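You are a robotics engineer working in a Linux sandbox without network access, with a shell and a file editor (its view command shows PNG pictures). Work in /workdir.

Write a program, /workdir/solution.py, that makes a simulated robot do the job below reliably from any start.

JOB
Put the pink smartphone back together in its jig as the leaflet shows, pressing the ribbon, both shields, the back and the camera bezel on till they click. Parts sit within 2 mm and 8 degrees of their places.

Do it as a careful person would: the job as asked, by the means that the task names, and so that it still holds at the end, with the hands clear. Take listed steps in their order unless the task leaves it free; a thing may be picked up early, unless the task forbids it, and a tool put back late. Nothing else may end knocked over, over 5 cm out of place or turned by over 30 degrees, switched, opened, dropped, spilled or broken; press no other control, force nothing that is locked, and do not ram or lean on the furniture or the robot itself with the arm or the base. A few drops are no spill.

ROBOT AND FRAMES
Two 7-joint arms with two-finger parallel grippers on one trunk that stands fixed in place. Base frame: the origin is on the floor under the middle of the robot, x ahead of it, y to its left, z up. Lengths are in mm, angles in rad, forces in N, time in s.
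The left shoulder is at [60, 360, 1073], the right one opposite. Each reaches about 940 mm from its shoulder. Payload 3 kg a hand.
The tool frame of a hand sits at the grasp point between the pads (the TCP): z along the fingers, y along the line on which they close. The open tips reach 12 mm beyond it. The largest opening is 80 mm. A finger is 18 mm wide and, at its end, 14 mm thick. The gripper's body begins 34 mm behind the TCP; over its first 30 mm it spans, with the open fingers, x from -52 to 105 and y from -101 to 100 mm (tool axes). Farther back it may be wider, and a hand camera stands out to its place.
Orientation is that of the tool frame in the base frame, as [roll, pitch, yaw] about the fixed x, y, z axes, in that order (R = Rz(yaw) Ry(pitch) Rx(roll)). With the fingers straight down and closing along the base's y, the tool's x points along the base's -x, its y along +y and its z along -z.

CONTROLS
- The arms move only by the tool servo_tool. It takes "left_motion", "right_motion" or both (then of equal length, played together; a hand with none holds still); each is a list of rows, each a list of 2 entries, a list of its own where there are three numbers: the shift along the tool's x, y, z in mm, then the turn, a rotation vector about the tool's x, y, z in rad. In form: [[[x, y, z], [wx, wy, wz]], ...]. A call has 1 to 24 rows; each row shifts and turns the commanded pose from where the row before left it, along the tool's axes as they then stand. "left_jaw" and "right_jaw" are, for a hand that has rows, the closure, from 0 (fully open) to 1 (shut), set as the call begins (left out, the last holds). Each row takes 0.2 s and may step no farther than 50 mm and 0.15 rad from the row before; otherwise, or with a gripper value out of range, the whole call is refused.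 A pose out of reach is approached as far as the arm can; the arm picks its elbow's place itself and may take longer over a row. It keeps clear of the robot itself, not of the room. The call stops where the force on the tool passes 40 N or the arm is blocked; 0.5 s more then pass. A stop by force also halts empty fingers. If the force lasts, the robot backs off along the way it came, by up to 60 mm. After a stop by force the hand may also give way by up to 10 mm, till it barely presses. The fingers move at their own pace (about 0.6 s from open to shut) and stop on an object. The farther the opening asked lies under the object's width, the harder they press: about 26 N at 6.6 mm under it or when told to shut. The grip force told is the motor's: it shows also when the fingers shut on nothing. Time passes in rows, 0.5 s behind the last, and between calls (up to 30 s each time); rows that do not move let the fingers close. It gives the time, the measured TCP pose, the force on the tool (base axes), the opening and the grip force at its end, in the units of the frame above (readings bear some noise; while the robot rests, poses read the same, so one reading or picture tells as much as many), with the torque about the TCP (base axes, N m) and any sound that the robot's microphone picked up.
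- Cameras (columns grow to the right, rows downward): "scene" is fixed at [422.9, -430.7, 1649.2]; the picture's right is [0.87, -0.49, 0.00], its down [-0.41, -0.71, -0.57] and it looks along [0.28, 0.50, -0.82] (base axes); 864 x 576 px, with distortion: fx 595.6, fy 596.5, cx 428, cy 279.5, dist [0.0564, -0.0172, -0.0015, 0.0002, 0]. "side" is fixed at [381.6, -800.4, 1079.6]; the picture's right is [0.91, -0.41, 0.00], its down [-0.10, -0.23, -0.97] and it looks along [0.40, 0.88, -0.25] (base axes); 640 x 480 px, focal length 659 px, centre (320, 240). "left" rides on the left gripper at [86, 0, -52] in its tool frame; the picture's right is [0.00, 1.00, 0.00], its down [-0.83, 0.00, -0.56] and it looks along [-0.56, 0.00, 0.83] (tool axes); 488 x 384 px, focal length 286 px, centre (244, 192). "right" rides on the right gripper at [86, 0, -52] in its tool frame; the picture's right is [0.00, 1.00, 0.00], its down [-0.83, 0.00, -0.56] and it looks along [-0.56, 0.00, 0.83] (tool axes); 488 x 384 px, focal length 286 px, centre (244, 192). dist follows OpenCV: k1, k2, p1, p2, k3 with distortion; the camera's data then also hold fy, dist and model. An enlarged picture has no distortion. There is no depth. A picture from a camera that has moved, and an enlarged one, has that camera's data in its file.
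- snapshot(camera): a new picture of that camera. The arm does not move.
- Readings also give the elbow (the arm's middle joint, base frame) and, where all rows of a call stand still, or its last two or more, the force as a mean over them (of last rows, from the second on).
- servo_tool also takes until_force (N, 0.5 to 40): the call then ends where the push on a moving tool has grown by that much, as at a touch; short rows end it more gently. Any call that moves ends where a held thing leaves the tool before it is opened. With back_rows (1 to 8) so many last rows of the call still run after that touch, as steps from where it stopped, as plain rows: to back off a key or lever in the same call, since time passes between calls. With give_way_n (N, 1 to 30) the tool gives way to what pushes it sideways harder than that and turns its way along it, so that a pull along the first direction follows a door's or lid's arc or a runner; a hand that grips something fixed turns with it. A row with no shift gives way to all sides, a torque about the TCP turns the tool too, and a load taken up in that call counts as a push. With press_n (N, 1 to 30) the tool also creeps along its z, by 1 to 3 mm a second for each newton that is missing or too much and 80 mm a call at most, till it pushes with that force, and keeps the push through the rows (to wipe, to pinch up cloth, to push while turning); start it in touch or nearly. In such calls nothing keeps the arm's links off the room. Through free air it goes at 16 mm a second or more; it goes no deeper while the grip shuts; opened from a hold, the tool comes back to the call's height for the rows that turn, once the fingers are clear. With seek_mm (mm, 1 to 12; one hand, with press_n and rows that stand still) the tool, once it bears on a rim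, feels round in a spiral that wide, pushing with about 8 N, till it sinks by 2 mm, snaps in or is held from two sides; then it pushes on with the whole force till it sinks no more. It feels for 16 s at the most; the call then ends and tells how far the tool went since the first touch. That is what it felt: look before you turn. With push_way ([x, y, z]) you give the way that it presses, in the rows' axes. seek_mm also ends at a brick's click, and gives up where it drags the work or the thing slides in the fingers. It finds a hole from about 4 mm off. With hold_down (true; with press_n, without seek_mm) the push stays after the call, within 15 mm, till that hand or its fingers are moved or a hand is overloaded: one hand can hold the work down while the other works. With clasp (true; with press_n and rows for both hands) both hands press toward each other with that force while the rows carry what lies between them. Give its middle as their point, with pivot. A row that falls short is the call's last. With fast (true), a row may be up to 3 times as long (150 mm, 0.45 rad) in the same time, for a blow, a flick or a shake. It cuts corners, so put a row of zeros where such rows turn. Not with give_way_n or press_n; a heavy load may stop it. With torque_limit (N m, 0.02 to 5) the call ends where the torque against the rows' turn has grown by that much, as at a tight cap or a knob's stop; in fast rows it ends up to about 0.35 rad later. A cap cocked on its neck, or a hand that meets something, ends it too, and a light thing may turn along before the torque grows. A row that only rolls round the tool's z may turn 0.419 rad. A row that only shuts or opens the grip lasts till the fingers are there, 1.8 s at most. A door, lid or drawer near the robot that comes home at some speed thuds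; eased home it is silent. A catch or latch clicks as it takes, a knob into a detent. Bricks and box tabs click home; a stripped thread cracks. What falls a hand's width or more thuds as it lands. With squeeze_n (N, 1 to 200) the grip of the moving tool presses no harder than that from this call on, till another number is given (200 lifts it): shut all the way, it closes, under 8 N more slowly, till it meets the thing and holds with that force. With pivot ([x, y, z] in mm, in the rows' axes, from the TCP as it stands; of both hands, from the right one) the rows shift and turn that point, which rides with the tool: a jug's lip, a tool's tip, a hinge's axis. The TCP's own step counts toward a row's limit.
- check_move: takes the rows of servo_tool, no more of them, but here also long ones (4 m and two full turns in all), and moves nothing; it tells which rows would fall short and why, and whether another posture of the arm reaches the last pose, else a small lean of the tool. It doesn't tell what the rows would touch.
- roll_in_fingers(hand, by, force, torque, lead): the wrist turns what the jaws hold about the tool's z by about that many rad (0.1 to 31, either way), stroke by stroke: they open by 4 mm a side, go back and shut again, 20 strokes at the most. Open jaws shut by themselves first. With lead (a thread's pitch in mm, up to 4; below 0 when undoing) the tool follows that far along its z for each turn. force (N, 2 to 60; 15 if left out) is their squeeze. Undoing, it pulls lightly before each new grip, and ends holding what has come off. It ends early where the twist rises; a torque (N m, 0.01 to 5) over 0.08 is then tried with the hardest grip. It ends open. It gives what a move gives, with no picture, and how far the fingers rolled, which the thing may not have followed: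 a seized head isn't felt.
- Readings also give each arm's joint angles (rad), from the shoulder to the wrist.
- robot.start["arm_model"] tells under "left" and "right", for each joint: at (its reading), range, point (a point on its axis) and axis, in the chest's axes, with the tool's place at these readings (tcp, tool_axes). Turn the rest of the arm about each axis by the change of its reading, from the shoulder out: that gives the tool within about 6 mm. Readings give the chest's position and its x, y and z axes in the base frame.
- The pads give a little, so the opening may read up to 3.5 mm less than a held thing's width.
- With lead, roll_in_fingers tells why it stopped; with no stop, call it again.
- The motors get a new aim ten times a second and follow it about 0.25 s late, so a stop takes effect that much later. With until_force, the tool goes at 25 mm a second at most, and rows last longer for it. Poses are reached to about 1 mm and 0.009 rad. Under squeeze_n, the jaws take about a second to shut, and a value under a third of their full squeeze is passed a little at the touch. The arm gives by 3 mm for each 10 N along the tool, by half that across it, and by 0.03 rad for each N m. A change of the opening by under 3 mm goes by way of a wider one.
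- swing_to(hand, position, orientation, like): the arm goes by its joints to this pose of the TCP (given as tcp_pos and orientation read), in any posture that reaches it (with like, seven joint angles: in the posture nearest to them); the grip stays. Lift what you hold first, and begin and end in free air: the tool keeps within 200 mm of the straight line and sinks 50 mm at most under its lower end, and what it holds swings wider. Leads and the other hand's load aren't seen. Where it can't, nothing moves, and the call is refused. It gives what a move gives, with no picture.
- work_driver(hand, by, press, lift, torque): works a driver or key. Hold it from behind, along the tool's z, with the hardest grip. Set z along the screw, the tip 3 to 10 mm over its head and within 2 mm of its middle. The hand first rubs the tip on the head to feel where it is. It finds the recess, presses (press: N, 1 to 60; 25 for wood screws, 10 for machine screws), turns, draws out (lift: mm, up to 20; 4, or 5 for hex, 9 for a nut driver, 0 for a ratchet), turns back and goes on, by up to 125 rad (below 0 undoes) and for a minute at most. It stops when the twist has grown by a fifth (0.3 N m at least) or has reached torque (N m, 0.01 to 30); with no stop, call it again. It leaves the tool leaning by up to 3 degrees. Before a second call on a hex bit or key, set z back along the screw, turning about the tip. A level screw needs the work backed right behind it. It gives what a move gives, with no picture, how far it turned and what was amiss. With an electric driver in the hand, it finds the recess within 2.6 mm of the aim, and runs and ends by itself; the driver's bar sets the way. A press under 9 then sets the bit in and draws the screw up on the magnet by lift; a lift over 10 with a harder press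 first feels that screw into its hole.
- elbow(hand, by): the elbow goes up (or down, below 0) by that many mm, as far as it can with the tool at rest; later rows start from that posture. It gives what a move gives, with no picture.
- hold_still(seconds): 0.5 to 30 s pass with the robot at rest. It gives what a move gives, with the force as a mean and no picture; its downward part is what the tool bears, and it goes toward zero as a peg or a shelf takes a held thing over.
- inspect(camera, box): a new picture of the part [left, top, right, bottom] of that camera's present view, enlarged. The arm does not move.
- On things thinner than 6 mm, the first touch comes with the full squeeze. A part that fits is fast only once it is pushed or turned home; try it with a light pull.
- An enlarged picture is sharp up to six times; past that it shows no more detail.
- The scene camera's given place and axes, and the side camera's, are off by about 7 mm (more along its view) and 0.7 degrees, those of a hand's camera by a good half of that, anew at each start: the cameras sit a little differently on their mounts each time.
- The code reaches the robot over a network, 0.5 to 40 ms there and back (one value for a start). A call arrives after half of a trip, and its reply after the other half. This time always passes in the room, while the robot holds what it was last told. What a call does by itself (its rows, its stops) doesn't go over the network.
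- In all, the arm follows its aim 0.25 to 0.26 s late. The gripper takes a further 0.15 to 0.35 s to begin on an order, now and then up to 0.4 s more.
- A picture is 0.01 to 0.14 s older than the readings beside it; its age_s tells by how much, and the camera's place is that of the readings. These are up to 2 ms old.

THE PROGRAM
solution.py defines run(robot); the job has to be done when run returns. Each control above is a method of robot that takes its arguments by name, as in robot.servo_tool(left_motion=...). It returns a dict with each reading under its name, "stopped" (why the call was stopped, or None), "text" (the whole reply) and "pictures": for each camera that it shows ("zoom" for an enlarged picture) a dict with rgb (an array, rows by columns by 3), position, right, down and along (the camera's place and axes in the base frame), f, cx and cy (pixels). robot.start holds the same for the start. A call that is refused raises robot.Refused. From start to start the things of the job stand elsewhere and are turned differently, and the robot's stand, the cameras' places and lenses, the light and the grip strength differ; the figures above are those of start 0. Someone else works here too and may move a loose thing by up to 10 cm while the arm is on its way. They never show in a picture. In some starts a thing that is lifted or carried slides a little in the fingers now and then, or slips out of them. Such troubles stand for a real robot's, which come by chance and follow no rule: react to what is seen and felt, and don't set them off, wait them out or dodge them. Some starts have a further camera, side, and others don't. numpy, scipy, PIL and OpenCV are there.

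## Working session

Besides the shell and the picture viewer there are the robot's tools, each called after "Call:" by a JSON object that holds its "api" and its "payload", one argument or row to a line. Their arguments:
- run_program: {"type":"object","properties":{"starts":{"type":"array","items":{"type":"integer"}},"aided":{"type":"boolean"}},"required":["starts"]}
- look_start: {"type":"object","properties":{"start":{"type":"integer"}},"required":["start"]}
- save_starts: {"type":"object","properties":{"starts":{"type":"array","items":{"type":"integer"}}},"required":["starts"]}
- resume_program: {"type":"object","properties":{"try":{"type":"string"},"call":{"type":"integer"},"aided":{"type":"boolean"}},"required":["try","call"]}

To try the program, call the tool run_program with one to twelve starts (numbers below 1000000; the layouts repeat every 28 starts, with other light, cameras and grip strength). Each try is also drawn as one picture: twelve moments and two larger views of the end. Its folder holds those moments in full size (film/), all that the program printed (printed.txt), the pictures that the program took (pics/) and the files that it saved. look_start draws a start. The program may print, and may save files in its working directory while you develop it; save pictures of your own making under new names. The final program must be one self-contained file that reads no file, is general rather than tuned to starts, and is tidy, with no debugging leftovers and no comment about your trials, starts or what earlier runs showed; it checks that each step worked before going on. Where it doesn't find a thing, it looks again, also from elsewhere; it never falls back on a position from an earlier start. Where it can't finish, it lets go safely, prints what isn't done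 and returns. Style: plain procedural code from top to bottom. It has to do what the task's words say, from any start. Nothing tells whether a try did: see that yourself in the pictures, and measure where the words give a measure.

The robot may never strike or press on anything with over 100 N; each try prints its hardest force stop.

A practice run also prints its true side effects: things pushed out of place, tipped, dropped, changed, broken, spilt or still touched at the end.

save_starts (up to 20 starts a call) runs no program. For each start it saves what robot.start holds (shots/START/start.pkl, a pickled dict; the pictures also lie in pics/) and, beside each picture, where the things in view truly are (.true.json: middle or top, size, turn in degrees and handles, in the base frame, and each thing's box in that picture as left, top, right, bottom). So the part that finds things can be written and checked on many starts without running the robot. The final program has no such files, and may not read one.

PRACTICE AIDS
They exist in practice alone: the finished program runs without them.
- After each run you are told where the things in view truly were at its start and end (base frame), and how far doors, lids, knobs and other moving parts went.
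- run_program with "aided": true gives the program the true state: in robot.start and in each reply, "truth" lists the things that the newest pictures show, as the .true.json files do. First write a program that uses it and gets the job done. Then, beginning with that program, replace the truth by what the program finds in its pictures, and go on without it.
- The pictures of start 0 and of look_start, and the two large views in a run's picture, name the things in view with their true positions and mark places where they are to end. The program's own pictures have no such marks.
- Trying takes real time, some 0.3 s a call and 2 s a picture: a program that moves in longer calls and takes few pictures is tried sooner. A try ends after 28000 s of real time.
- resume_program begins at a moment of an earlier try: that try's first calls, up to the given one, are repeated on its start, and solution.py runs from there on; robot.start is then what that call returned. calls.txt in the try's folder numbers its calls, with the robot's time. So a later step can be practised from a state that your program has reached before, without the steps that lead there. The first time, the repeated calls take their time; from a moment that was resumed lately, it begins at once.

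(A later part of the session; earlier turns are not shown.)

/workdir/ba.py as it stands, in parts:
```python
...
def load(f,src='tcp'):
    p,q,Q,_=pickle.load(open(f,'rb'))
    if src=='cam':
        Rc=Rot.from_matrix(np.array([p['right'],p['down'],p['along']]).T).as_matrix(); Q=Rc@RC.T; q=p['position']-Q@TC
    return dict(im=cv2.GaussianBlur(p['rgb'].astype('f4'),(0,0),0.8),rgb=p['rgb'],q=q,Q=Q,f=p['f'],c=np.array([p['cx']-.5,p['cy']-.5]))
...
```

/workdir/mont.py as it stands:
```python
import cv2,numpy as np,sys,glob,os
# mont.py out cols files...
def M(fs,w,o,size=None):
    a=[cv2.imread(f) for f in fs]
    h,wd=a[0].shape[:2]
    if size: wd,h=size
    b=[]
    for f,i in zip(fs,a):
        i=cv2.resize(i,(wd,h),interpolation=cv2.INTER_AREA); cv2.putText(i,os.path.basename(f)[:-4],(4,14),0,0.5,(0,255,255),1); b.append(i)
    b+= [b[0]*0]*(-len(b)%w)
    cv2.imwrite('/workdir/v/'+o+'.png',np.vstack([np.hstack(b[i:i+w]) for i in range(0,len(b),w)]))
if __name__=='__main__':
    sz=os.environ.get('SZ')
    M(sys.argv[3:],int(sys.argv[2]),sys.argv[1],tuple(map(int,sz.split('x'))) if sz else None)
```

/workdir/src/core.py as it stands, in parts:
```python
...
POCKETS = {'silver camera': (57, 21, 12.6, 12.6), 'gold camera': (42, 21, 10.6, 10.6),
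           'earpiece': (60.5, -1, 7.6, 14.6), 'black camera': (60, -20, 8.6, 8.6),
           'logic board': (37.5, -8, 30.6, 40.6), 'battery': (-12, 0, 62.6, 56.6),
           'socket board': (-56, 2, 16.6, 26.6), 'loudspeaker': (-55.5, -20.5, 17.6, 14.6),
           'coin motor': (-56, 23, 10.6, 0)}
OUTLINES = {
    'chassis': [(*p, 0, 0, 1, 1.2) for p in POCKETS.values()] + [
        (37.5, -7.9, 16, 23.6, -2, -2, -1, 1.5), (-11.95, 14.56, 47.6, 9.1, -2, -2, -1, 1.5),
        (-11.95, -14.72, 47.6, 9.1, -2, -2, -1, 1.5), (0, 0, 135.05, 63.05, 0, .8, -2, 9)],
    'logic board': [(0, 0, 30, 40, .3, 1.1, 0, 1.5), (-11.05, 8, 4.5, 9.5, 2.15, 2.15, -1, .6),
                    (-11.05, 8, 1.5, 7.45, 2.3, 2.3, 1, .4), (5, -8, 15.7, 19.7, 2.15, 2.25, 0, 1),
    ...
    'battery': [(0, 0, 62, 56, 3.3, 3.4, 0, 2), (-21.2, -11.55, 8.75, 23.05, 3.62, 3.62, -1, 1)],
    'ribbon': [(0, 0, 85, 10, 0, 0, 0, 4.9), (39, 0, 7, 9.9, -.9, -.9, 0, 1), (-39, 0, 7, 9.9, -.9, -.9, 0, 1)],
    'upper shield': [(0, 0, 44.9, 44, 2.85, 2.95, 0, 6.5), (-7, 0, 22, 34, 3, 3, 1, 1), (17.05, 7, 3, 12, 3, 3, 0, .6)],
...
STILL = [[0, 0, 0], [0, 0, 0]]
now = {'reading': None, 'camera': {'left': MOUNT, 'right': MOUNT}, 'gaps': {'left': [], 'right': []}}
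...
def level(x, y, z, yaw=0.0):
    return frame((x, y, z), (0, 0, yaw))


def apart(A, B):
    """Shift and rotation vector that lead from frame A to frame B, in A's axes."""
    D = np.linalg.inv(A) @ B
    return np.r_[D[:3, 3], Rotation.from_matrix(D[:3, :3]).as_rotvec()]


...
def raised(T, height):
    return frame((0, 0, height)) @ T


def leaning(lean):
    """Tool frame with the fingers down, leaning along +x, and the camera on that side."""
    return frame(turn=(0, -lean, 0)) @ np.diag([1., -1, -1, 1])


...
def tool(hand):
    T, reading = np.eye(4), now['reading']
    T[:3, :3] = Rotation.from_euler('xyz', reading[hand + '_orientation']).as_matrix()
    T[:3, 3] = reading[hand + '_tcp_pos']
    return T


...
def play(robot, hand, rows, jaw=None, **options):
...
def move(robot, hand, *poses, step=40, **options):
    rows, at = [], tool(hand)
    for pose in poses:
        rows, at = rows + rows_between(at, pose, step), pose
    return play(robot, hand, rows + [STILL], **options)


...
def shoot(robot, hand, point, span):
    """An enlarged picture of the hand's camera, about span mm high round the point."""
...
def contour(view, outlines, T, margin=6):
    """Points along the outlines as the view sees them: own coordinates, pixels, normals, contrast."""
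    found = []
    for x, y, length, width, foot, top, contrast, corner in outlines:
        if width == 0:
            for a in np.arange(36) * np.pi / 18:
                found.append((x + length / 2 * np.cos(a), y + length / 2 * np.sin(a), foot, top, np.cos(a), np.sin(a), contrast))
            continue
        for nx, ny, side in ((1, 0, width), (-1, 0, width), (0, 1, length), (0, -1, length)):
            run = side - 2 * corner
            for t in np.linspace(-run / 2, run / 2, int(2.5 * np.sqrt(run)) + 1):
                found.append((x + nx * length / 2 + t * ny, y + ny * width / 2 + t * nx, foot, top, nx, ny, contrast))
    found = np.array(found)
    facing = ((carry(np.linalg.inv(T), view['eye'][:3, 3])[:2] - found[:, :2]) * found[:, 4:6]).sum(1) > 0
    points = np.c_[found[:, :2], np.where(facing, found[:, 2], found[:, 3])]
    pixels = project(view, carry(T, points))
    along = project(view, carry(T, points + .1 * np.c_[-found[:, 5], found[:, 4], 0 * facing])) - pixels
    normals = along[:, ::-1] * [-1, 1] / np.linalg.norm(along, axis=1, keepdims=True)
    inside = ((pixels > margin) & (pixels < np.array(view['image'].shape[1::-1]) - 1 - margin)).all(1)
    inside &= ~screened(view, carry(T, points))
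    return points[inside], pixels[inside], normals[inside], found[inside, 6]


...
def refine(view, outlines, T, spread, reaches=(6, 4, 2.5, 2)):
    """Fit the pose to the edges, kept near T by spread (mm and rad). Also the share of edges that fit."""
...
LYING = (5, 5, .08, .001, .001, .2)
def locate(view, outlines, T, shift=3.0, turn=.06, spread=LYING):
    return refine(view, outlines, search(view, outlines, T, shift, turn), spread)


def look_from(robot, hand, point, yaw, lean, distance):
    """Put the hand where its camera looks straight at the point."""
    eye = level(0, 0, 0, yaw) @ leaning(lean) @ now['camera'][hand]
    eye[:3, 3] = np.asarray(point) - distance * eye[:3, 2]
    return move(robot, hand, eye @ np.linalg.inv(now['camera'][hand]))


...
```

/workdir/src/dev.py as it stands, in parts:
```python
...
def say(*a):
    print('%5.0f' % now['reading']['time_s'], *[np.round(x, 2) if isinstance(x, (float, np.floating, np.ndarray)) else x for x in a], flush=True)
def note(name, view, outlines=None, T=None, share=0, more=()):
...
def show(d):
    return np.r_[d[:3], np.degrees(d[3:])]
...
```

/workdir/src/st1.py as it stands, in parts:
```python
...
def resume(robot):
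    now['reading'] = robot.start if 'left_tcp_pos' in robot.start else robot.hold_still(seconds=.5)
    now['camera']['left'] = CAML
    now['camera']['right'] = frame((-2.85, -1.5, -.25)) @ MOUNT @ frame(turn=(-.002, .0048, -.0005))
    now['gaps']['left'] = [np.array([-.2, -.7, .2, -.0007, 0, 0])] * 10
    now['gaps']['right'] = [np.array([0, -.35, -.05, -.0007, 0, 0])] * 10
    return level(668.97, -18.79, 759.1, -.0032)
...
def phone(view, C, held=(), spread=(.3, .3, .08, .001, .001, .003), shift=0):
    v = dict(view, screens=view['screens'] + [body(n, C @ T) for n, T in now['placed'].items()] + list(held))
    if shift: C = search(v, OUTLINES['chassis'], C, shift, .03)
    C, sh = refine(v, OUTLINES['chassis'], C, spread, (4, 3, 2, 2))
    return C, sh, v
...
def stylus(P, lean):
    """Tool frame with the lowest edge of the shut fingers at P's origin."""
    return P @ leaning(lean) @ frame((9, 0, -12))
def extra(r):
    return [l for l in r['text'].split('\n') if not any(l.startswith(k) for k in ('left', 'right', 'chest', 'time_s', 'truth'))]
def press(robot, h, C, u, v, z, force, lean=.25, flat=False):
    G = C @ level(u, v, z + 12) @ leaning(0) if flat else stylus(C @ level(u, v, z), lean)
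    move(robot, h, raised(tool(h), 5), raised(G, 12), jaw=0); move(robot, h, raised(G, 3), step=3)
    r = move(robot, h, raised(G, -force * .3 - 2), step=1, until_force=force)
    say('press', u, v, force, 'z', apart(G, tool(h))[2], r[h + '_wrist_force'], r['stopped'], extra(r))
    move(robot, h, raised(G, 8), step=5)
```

Call:
{"api": "resume_program", "payload": {
  "try": "019_start1",
  "call": 407,
  "aided": true
}}

```text
start 1: the program ran to its end; ended at 545 s after 57 calls; force stops 0; side effects: pr jig was pushed out of place; picture: runs/020_start1/film.png
truly, at the start (base frame, mm): blue logic board middle [756.0, 283.0, 754.0], turned -90.0 degrees; green socket board middle [755.0, 219.0, 754.0], turned -90.0 degrees; loudspeaker module middle [755.0, 165.0, 755.0], turned -90.0 degrees; large silver camera middle [694.0, 289.0, 756.0], turned -90.0 degrees; gold wide camera middle [694.0, 231.0, 756.0], turned -90.0 degrees; small black camera middle [693.0, 173.0, 755.0], turned -90.0 degrees; red earpiece middle [638.0, 290.0, 755.0], turned -90.0 degrees; coin motor middle [638.0, 231.0, 755.0], turned -90.0 degrees; silver flat battery middle [811.0, -158.0, 755.0], turned -91.0 degrees; orange ribbon strip middle [795.0, -234.0, 753.0], turned -91.0 degrees; steel upper shield middle [717.0, -156.0, 755.0], turned -91.0 degrees; black lower shield middle [674.0, -219.0, 755.0], turned -91.0 degrees; pink back shell middle [760.0, -317.0, 756.0], turned -91.0 degrees; camera bezel middle [637.0, 174.0, 754.0], turned -90.0 degrees; white sorting board middle [694.0, 231.0, 746.0], turned -90.0 degrees; teal sorting board middle [751.0, -235.0, 748.0], turned -91.0 degrees
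truly, at the end (base frame, mm): blue logic board middle [678.0, -25.0, 758.0], turned -90.0 degrees; green socket board middle [585.0, -15.0, 758.0], turned -90.0 degrees; loudspeaker module middle [585.0, -37.0, 759.0], turned -90.0 degrees; large silver camera middle [698.0, 3.0, 760.0], turned -90.0 degrees; gold wide camera middle [683.0, 3.0, 760.0], turned -90.0 degrees; small black camera middle [701.0, -37.0, 759.0], turned -90.0 degrees; red earpiece middle [701.0, -18.0, 759.0], turned -90.0 degrees; coin motor middle [585.0, 6.0, 759.0], turned -102.0 degrees; silver flat battery middle [629.0, -17.0, 759.0], turned -90.0 degrees; orange ribbon strip middle [627.0, -17.0, 761.0], turned -91.0 degrees; steel upper shield middle [717.0, -156.0, 755.0], turned -91.0 degrees; black lower shield middle [674.0, -219.0, 755.0], turned -91.0 degrees; pink back shell middle [760.0, -317.0, 756.0], turned -91.0 degrees; pink phone chassis middle [641.0, -17.0, 757.0], turned -90.0 degrees; aluminium phone jig middle [641.0, -18.0, 749.0], turned -90.0 degrees; teal sorting board middle [751.0, -235.0, 748.0], turned -91.0 degrees
9 free [-0.42  0.15  0.    2.49 -0.29  0.28] 0.83 1.0
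  486 pick ribbon 1 [-0.41 -0.04 -0.16] w 9.1 18.6 moved [-0.24 -0.24  0.01 -0.    0.02  0.01] Hy 0.27 0.75
  500  hover 8 [-0.57  0.27  2.02  0.2   0.53 -0.01] slip [-0.1   0.05  0.59] dC [ 0.4   0.05 -0.01  0.06] 0.89 0.92 2.0
  503  hover 2 [ 0.37  0.13  1.96  0.08 -0.   -0.03] slip [ 0.4   0.03 -0.25] dC [-0.06  0.    0.04  0.  ] 0.82 0.91 3.2
  506  AFTER ribbon [-0.43  0.04 -0.28] 0.78 free [-0.77  0.06  0.56  0.02  2.18 -0.26] 0.96 0.79
  511 press 26.5 0 5 z -0.54 [0.5, 0.5, 1.3] stopped in row 5 (right hand): the force on the tool changed by as much as was asked; the commanded pose now lies on the row's line, as far along as the tool got ["stopped in row 5 (right hand): the force on the tool changed by as much as was asked; the commanded pose now lies on the row's line, as far along as the tool got"]
  517 press 26.5 0 12 z -0.47 [-0.2, -0.3, 1.1] stopped in row 10 (right hand): the force on the tool changed by as much as was asked; the commanded pose now lies on the row's line, as far along as the tool got ["stopped in row 10 (right hand): the force on the tool changed by as much as was asked; the commanded pose now lies on the row's line, as far along as the tool got"]
  524 press 26.5 0 25 z -0.37 [-3.2, -2.2, 15.2] None []
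  530 press -51.5 0 5 z -1.9 [0.5, 0.3, 0.4] stopped in row 6 (right hand): the force on the tool changed by as much as was asked; the commanded pose now lies on the row's line, as far along as the tool got ["stopped in row 6 (right hand): the force on the tool changed by as much as was asked; the commanded pose now lies on the row's line, as far along as the tool got"]
  536 press -51.5 0 12 z -2.2 [-0.8, -0.6, 1.2] stopped in row 8 (right hand): the force on the tool changed by as much as was asked; the commanded pose now lies on the row's line, as far along as the tool got ["stopped in row 8 (right hand): the force on the tool changed by as much as was asked; the commanded pose now lies on the row's line, as far along as the tool got"]
  543 press -51.5 0 25 z -1.37 [-3.1, -4.5, 20.3] None []
  545  AFTER ribbon [ 5.79  0.93 -0.78] 0.63 free [ 6.26  0.95  0.17 -0.21 -1.55 -0.72] 0.7 0.17
[[0.9999935323850284, 0.003595723397178253, -7.720986947731355e-05, 669.7594782239885], [-0.003595726592395167, 0.999993534502023, -4.128467183289366e-05, -19.106249630253522], [7.706092201660428e-05, 4.1562030400406963e-05, 0.999999996167106, 759.1831278694738], [0.0, 0.0, 0.0, 1.0]]
```

```bash
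cd /workdir/runs/020_start1; head -5 printed.txt | cut -c1-400; ls *.jpg; SZ=366x288 python3 /workdir/mont.py a 4 $(ls n*.jpg)
```

```text
  474 touch [ 0.28 -1.14  0.28] [-0.5, -0.1, 0.2] stopped in row 4 (right hand): the force on the tool changed by as much as was asked; the commanded pose now lies on the row's line, as far along as the tool got
  475 drag [-0.85  0.54 -1.3 ] [-0.1, -0.3, 2.3] None []
  477  AFTER gold camera [-0.46 -0.08  2.15] 0.79 free [-0.42  0.15  0.    2.49 -0.29  0.28] 0.83 1.0
  486 pick ribbon 1 [-0.41 -0.04 -0.16] w 9.1 18.6 moved [-0.24 -0.24  0.01 -0.    0.02  0.01] Hy 0.27 0.75
  500  hover 8 [-0.57  0.27  2.02  0.2   0.53 -0.01] slip [-0.1   0.05  0.59] dC [ 0.4   0.05 -0.01  0.06] 0.89 0.92 2.0
n000_aftergoldcamera.jpg
n001_seeribbon.jpg
n002_shutribbon.jpg
n003_chribbon.jpg
n004_hoverribbon.jpg
n005_hovercribbon.jpg
n006_hoverribbon.jpg
n007_hovercribbon.jpg
n008_afterribbon.jpg
n009_afterribbon.jpg
```

View /workdir/v/a.png

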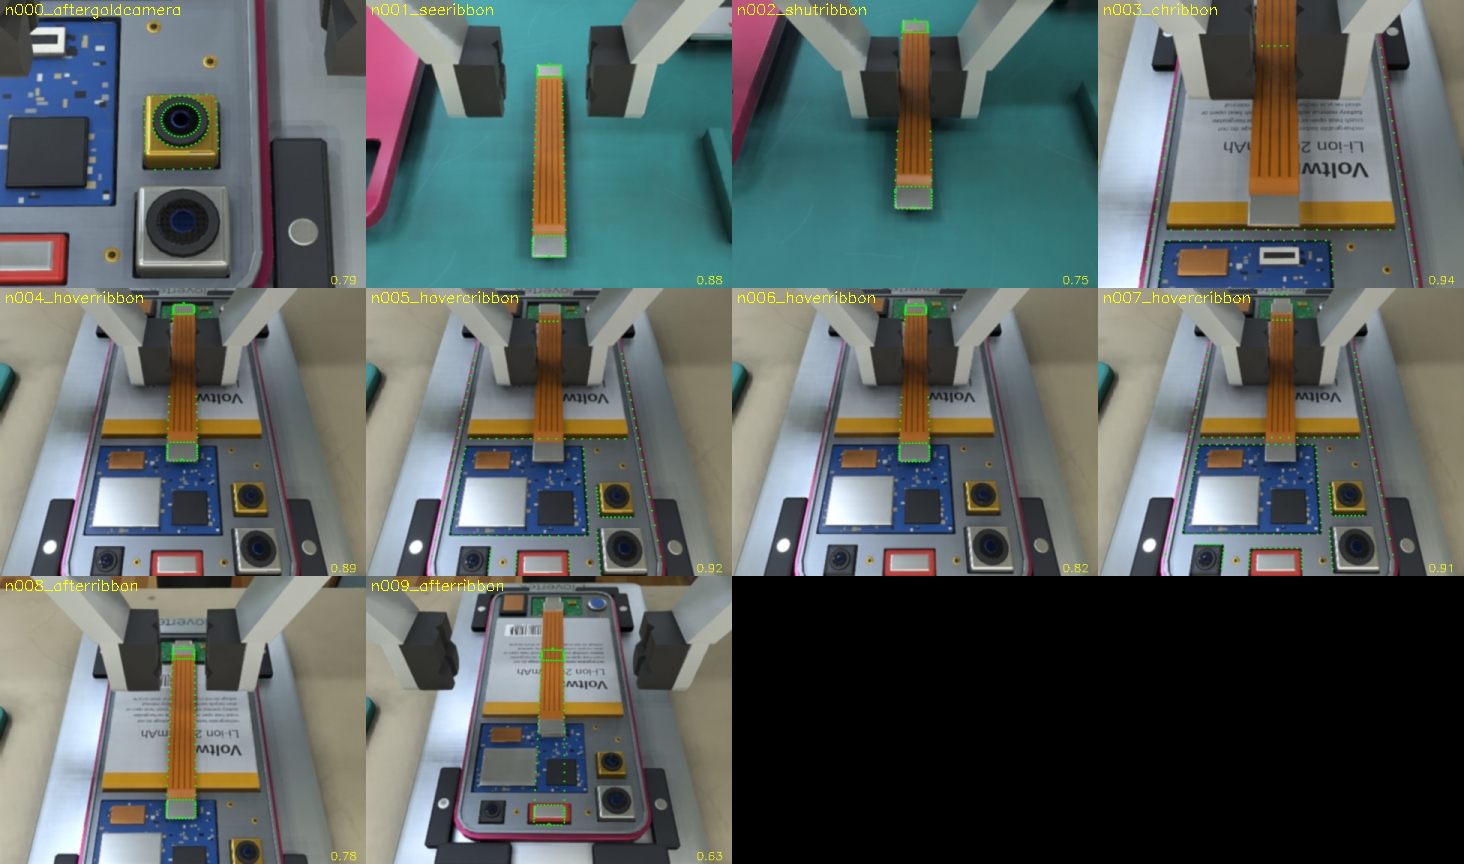

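View /workdir/runs/020_start1/film.png

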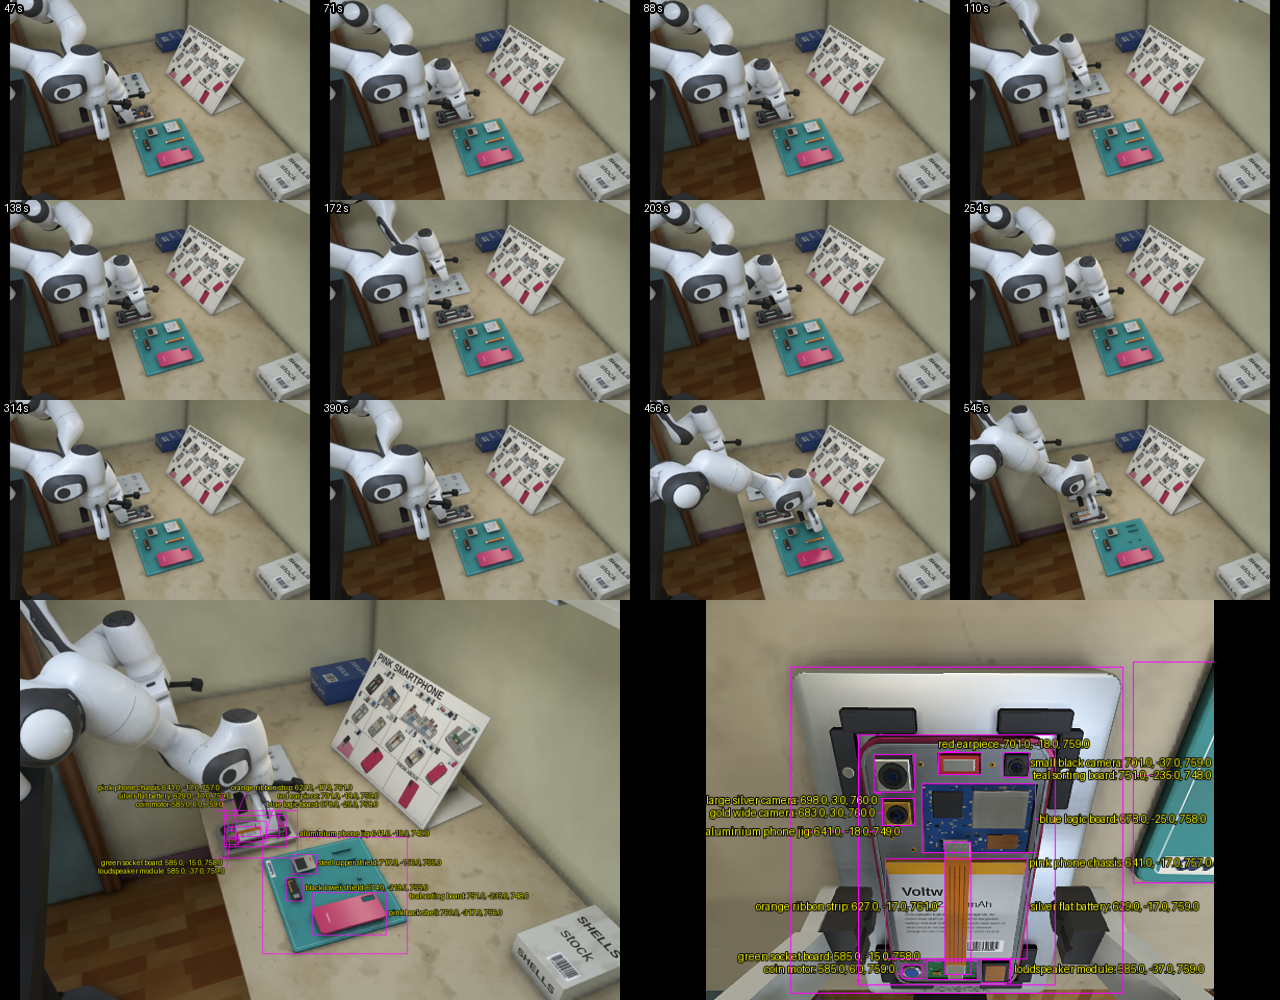

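```bash
cd /workdir; cat > off.py <<'EOF'
exec(open('/workdir/src/core.py').read()); exec(open('/workdir/src/dev.py').read()); exec(open('/workdir/src/st1.py').read())
def ld(f):
    v,T,more=pickle.load(open(f,'rb')); v['image']=cv2.imdecode(v['image'],1)[...,::-1].astype('f4').copy(); return v,T
EOF
cat > t5.py <<'EOF'
from off import *
for f,C in (('n008_afterribbon',level(669.5,-19.05,759.15)),('n009_afterribbon',level(641,-17.5,759.15))):
    v,T=ld(f'runs/020_start1/{f}.pkl')
    for n in POCKETS: now['placed'][n] = level(*POCKETS[n][:2], -2)
    C,sh,_=phone(v,C,(),LYING,3); print(C[:3,3],sh)
    T,s=locate(v,OUTLINES['ribbon'],C@level(-12.5,0,1.7),3,.05,(2,2,.02,.002,.002,.1)); print(show(apart(C@level(-12.5,0,1.7),T)),s)
    T,s=refine(v,OUTLINES['ribbon'],T,(2,2,2,.01,.1,.1)); print(show(apart(C@level(-12.5,0,1.7),T)),s)
v,T=ld('runs/020_start1/n002_shutribbon.pkl'); print(show(apart(T,refine(v,OUTLINES['ribbon'],T,(2,2,2,.01,.1,.1))[0])))
v,T=ld('runs/020_start1/n001_seeribbon.pkl'); print(show(apart(T,refine(v,OUTLINES['ribbon'],T,(2,2,2,.01,.1,.1))[0])))
EOF
python3 t5.py; sed -n '425,446p' runs/020_start1/calls.txt | tr '\n' ';'
```

```text
[669.63 -19.28 759.15] 0.7586206896551724
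[-0.42  0.03  0.   -0.    0.   -0.26] 0.7788461538461539
[ 0.13  0.08  2.    0.    1.11 -0.17] 0.9519230769230769
[640.93 -17.57 759.15] 0.8784722222222222
[-2.21 -0.08  0.    0.    0.03 -0.58] 0.8846153846153846
[-1.67 -0.08  0.57  0.02 -0.05 -0.56] 0.9230769230769231
[ 0.66  0.11  1.01 -0.07 -0.08  0.06]
[ 0.35  0.01  0.71  0.   -0.04  0.01]
425 494.4 s servo_tool;426 495.3 s servo_tool;427 496.4 s servo_tool;428 497.4 s servo_tool;429 498.5 s servo_tool;430 499.4 s servo_tool;431 500.5 s servo_tool;432 500.5 s inspect;433 501.5 s servo_tool;434 502.6 s servo_tool;435 502.6 s inspect;436 504.3 s servo_tool;437 506.0 s servo_tool;438 506.0 s inspect;439 508.2 s servo_tool;440 509.7 s servo_tool;441 511.2 s servo_tool;442 512.4 s servo_tool;443 513.5 s servo_tool;444 515.0 s servo_tool;445 517.4 s servo_tool;446 518.5 s servo_tool;
```

```bash
cd /workdir/src; python3 - <<'EOF'
s=open('core.py').read()
s=s.replace("'ribbon': [(0, 0, 85, 10, 0, 0, 0, 4.9), (39, 0, 7, 9.9, -.9, -.9, 0, 1), (-39, 0, 7, 9.9, -.9, -.9, 0, 1)]","'ribbon': [(0, 0, 85.2, 10, .1, .1, 0, 9), (39.1, 0, 6.9, 9.9, -.9, -.9, 0, 1), (-39.1, 0, 6.9, 9.9, -.9, -.9, 0, 1)]")
s=s.replace("""            for t in np.linspace(-run / 2, run / 2, int(2.5 * np.sqrt(run)) + 1):""","""            for t in np.linspace(-run / 2, run / 2, int(2.5 * np.sqrt(run)) + 1) if run > 0 else ():""")
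open('core.py','w').write(s)
s=open('st1.py').read()
s=s[:s.index('def extra')]+'''def extra(r):
    return {k: v for k, v in r.items() if k not in KEYS and v is not None}, r['stopped']
KEYS = ['stopped', 'text', 'time_s', 'chest position', 'chest axes', 'pictures', 'truth'] + [h + k for h in ('left', 'right') for k in ('_tcp_pos', '_orientation', '_wrist_force', '_wrist_torque', '_grip_width', '_grasp_force', '_joint angles', '_elbow', " joints allow a turn about the tool's z of")]
def press(robot, h, C, u, v, z, forces, lean=.25, flat=False):
    G = C @ level(u, v, z + 12) @ leaning(0) if flat else stylus(C @ level(u, v, z), lean)
    move(robot, h, raised(tool(h), 5), raised(G, 12), jaw=0); move(robot, h, raised(G, 3), step=3)
    for f in forces:
        r = play(robot, h, [STILL] * 6, press_n=f, push_way=(tool(h)[:3, :3].T @ [0, 0, -1]).tolist())
        say('press', u, v, f, 'at', tool(h)[:3, 3] - G[:3, 3], r[h + '_wrist_force'], extra(r))
    r = move(robot, h, raised(tool(h), 12), step=5); say('up', tool(h)[:3, 3] - G[:3, 3], extra(r))
'''
open('st1.py','w').write(s)
EOF
cat > e7.py <<'EOF'
def run(robot):
    resume(robot); h = 'right'; C = level(669.6, -19.25, 759.15, -.004)
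    for n in POCKETS: now['placed'][n] = level(*POCKETS[n][:2], -2)
    name = 'ribbon'; goal = level(-12.5, 0, 1.7)
    def see(tag):
        for yaw in (0,):
            look_from(robot, h, (C @ goal)[:3, 3], yaw, .55, 135)
            v = shoot(robot, h, (C @ goal)[:3, 3], 100); C2, sh, _ = phone(v, C, (), LYING, 3)
            T, s = locate(v, OUTLINES[name], C2 @ goal, 3, .05, (2, 2, 2, .01, .1, .1)); note(tag, v, OUTLINES[name], T, s); say(tag, C2[:3, 3], show(apart(C2 @ goal, T)), s)
    see('before')
    press(robot, h, C, 26.5, 0, 1.3, (2, 5, 8, 12, 20, 30)); see('one')
    press(robot, h, C, -51.5, 0, 1.3, (2, 5, 8, 12, 20, 30)); see('two')
    press(robot, h, C, -12.5, 0, 2, (2, 5, 12, 30)); see('mid')
EOF
cat core.py dev.py st1.py e7.py > ../solution.py
```

```text
(no output)
```

Call:
{"api": "resume_program", "payload": {
  "try": "020_start1",
  "call": 437,
  "aided": true
}}

```text
start 1: the program ran to its end; ended at 551 s after 33 calls; force stops 2, the hardest at 40 N; side effects: pr jig was pushed out of place; picture: runs/021_start1/film.png
truly, at the start (base frame, mm): blue logic board middle [756.0, 283.0, 754.0], turned -90.0 degrees; green socket board middle [755.0, 219.0, 754.0], turned -90.0 degrees; loudspeaker module middle [755.0, 165.0, 755.0], turned -90.0 degrees; large silver camera middle [694.0, 289.0, 756.0], turned -90.0 degrees; gold wide camera middle [694.0, 231.0, 756.0], turned -90.0 degrees; small black camera middle [693.0, 173.0, 755.0], turned -90.0 degrees; red earpiece middle [638.0, 290.0, 755.0], turned -90.0 degrees; coin motor middle [638.0, 231.0, 755.0], turned -90.0 degrees; silver flat battery middle [811.0, -158.0, 755.0], turned -91.0 degrees; orange ribbon strip middle [795.0, -234.0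, 753.0], turned -91.0 degrees; steel upper shield middle [717.0, -156.0, 755.0], turned -91.0 degrees; black lower shield middle [674.0, -219.0, 755.0], turned -91.0 degrees; pink back shell middle [760.0, -317.0, 756.0], turned -91.0 degrees; camera bezel middle [637.0, 174.0, 754.0], turned -90.0 degrees; white sorting board middle [694.0, 231.0, 746.0], turned -90.0 degrees; teal sorting board middle [751.0, -235.0, 748.0], turned -91.0 degrees
truly, at the end (base frame, mm): blue logic board middle [697.0, -27.0, 758.0], turned -90.0 degrees; green socket board middle [576.0, -13.0, 755.0], turned -47.0 degrees; loudspeaker module middle [604.0, -40.0, 759.0], turned -90.0 degrees; large silver camera middle [716.0, 2.0, 760.0], turned -90.0 degrees; gold wide camera middle [701.0, 1.0, 760.0], turned -90.0 degrees; small black camera middle [719.0, -39.0, 759.0], turned -90.0 degrees; red earpiece middle [720.0, -20.0, 759.0], turned -90.0 degrees; coin motor middle [603.0, 4.0, 759.0], turned -102.0 degrees; silver flat battery middle [648.0, -19.0, 759.0], turned -90.0 degrees; orange ribbon strip middle [638.0, -13.0, 761.0], turned -94.0 degrees; steel upper shield middle [717.0, -156.0, 755.0], turned -91.0 degrees; black lower shield middle [674.0, -219.0, 755.0], turned -91.0 degrees; pink back shell middle [760.0, -317.0, 756.0], turned -91.0 degrees; camera bezel middle [637.0, 174.0, 754.0], turned -90.0 degrees; pink phone chassis middle [660.0, -19.0, 757.0], turned -90.0 degrees; aluminium phone jig middle [660.0, -19.0, 749.0], turned -90.0 degrees
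08, 0.07, 0.0], 'right_mean force': [-0.44, -0.37, 4.35]}, None)
  532 press -51.5 0 8 at [0.65 1.47 1.4 ] [-0.9, 0.0, 8.1] ({'left_mean force': [0.01, -0.03, -0.11], 'right_mean force': [-1.09, -0.8, 7.66]}, None)
  534 press -51.5 0 12 at [0.55 1.47 1.1 ] [-0.4, -0.3, 13.6] ({'left_mean force': [-0.15, -0.18, 0.16], 'right_mean force': [-0.43, -0.66, 11.28]}, None)
  535 press -51.5 0 20 at [0.75 0.97 1.6 ] [-1.8, -1.2, 4.0] ({'left_mean force': [0.46, -0.06, -0.65], 'right_mean force': [-2.05, -1.29, 17.32], 'stops so far': '1, the hardest at 40 N', 'stopped in row 4 (right hand)': 'the force on the tool passed its limit at 40 N (the readings are from after the stop); the commanded pose is now the measured one'}, 'stopped in row 4 (right hand): the force on the tool passed its limit at 40 N (the readings are from after the stop); the commanded pose is now the measured one')
  536 press -51.5 0 30 at [1.55 1.37 1.6 ] [-2.0, -1.1, 5.6] ({'left_mean force': [-0.45, 0.14, 0.06], 'right_mean force': [-4.83, -3.61, 16.03], 'stops so far': '2, the hardest at 40 N', 'stopped in row 4 (right hand)': 'the force on the tool passed its limit at 40 N (the readings are from after the stop); the commanded pose is now the measured one'}, 'stopped in row 4 (right hand): the force on the tool passed its limit at 40 N (the readings are from after the stop); the commanded pose is now the measured one')
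  537 up [ 2.15  1.77 12.2 ] ({'stops so far': '2, the hardest at 40 N'}, None)
  539 two [669.07 -19.41 759.16] [-3.35 -1.68 -0.09 -0.05  2.28  2.36] 0.49
  543 press -12.5 0 2 at [ 0.55 -0.08  2.4 ] [-0.6, 0.6, 2.7] ({'left_mean force': [-0.17, 0.03, 0.16], 'right_mean force': [-0.43, -0.52, 1.83], 'stops so far': '2, the hardest at 40 N'}, None)
  545 press -12.5 0 5 at [ 0.55 -0.08  2.3 ] [0.0, 0.0, 3.5] ({'left_mean force': [0.09, -0.12, -0.1], 'right_mean force': [-0.33, -0.39, 4.19], 'stops so far': '2, the hardest at 40 N'}, None)
  547 press -12.5 0 12 at [1.15 0.02 1.8 ] [-2.5, -1.7, 11.2] ({'left_mean force': [-0.02, -0.13, 0.08], 'right_mean force': [-2.22, -1.21, 10.66], 'stops so far': '2, the hardest at 40 N'}, None)
  548 press -12.5 0 30 at [1.85 0.82 1.2 ] [-6.1, -4.8, 28.4] ({'left_mean force': [0.01, 0.02, -0.19], 'right_mean force': [-5.86, -4.96, 26.65], 'stops so far': '2, the hardest at 40 N'}, None)
  550 up [1.85 0.52 1.8 ] ({'stops so far': '2, the hardest at 40 N'}, None)
  551 mid [668.61 -19.71 759.15] [-3.41 -0.99 -0.07 -0.02  1.48  2.81] 0.51
```

```bash
cd /workdir/runs/021_start1; cut -c1-300 printed.txt | head -12;  SZ=732x576 python3 /workdir/mont.py a 2 $(ls n*.jpg)
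```

```text
  508 before [669.37 -19.3  759.15] [ 0.7   0.1   2.06 -0.03  2.64 -0.18] 0.99
  513 press 26.5 0 2 at [0.45 0.98 0.4 ] [1.0, 0.4, 3.1] ({'left_mean force': [0.03, -0.11, -0.25], 'right_mean force': [-0.29, 0.19, 1.47]}, None)
  514 press 26.5 0 5 at [0.55 1.08 0.3 ] [-0.8, -0.7, 4.6] ({'left_mean force': [0.01, -0.02, -0.15], 'right_mean force': [-0.58, -0.22, 4.53]}, None)
  516 press 26.5 0 8 at [0.65 1.18 0.3 ] [-1.6, -0.9, 7.3] ({'left_mean force': [0.08, 0.07, -0.11], 'right_mean force': [-1.64, -1.12, 7.52]}, None)
  518 press 26.5 0 12 at [0.75 1.38 0.1 ] [-0.5, 0.2, 11.6] ({'left_mean force': [0.3, -0.03, 0.03], 'right_mean force': [-2.07, -0.93, 11.53]}, None)
  520 press 26.5 0 20 at [ 0.85  1.38 -0.1 ] [-4.5, -3.4, 20.5] ({'left_mean force': [-0.07, -0.04, 0.01], 'right_mean force': [-4.75, -2.26, 18.91]}, None)
  521 press 26.5 0 30 at [ 1.25  1.48 -0.  ] [-9.1, -4.6, 29.0] ({'left_mean force': [0.04, -0.1, 0.12], 'right_mean force': [-9.02, -4.81, 28.68], 'heard': 'snap'}, None)
  522 up [1.65 1.78 0.4 ] ({'heard': 'pop'}, None)
  524 one [668.67 -19.51 759.16] [-3.48  3.46 -0.22  0.03  1.3  -2.92] 0.54
  529 press -51.5 0 2 at [0.15 1.17 1.9 ] [-0.1, 0.9, 1.9] ({'left_mean force': [0.12, -0.13, -0.16], 'right_mean force': [-0.06, -0.04, 1.86]}, None)
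  530 press -51.5 0 5 at [0.15 1.07 1.7 ] [-0.6, 0.3, 4.4] ({'left_mean force': [-0.08, 0.07, 0.0], 'right_mean force': [-0.44, -0.37, 4.35]}, None)
  532 press -51.5 0 8 at [0.65 1.47 1.4 ] [-0.9, 0.0, 8.1] ({'left_mean force': [0.01, -0.03, -0.11], 'right_mean force': [-1.09, -0.8, 7.66]}, None)
```

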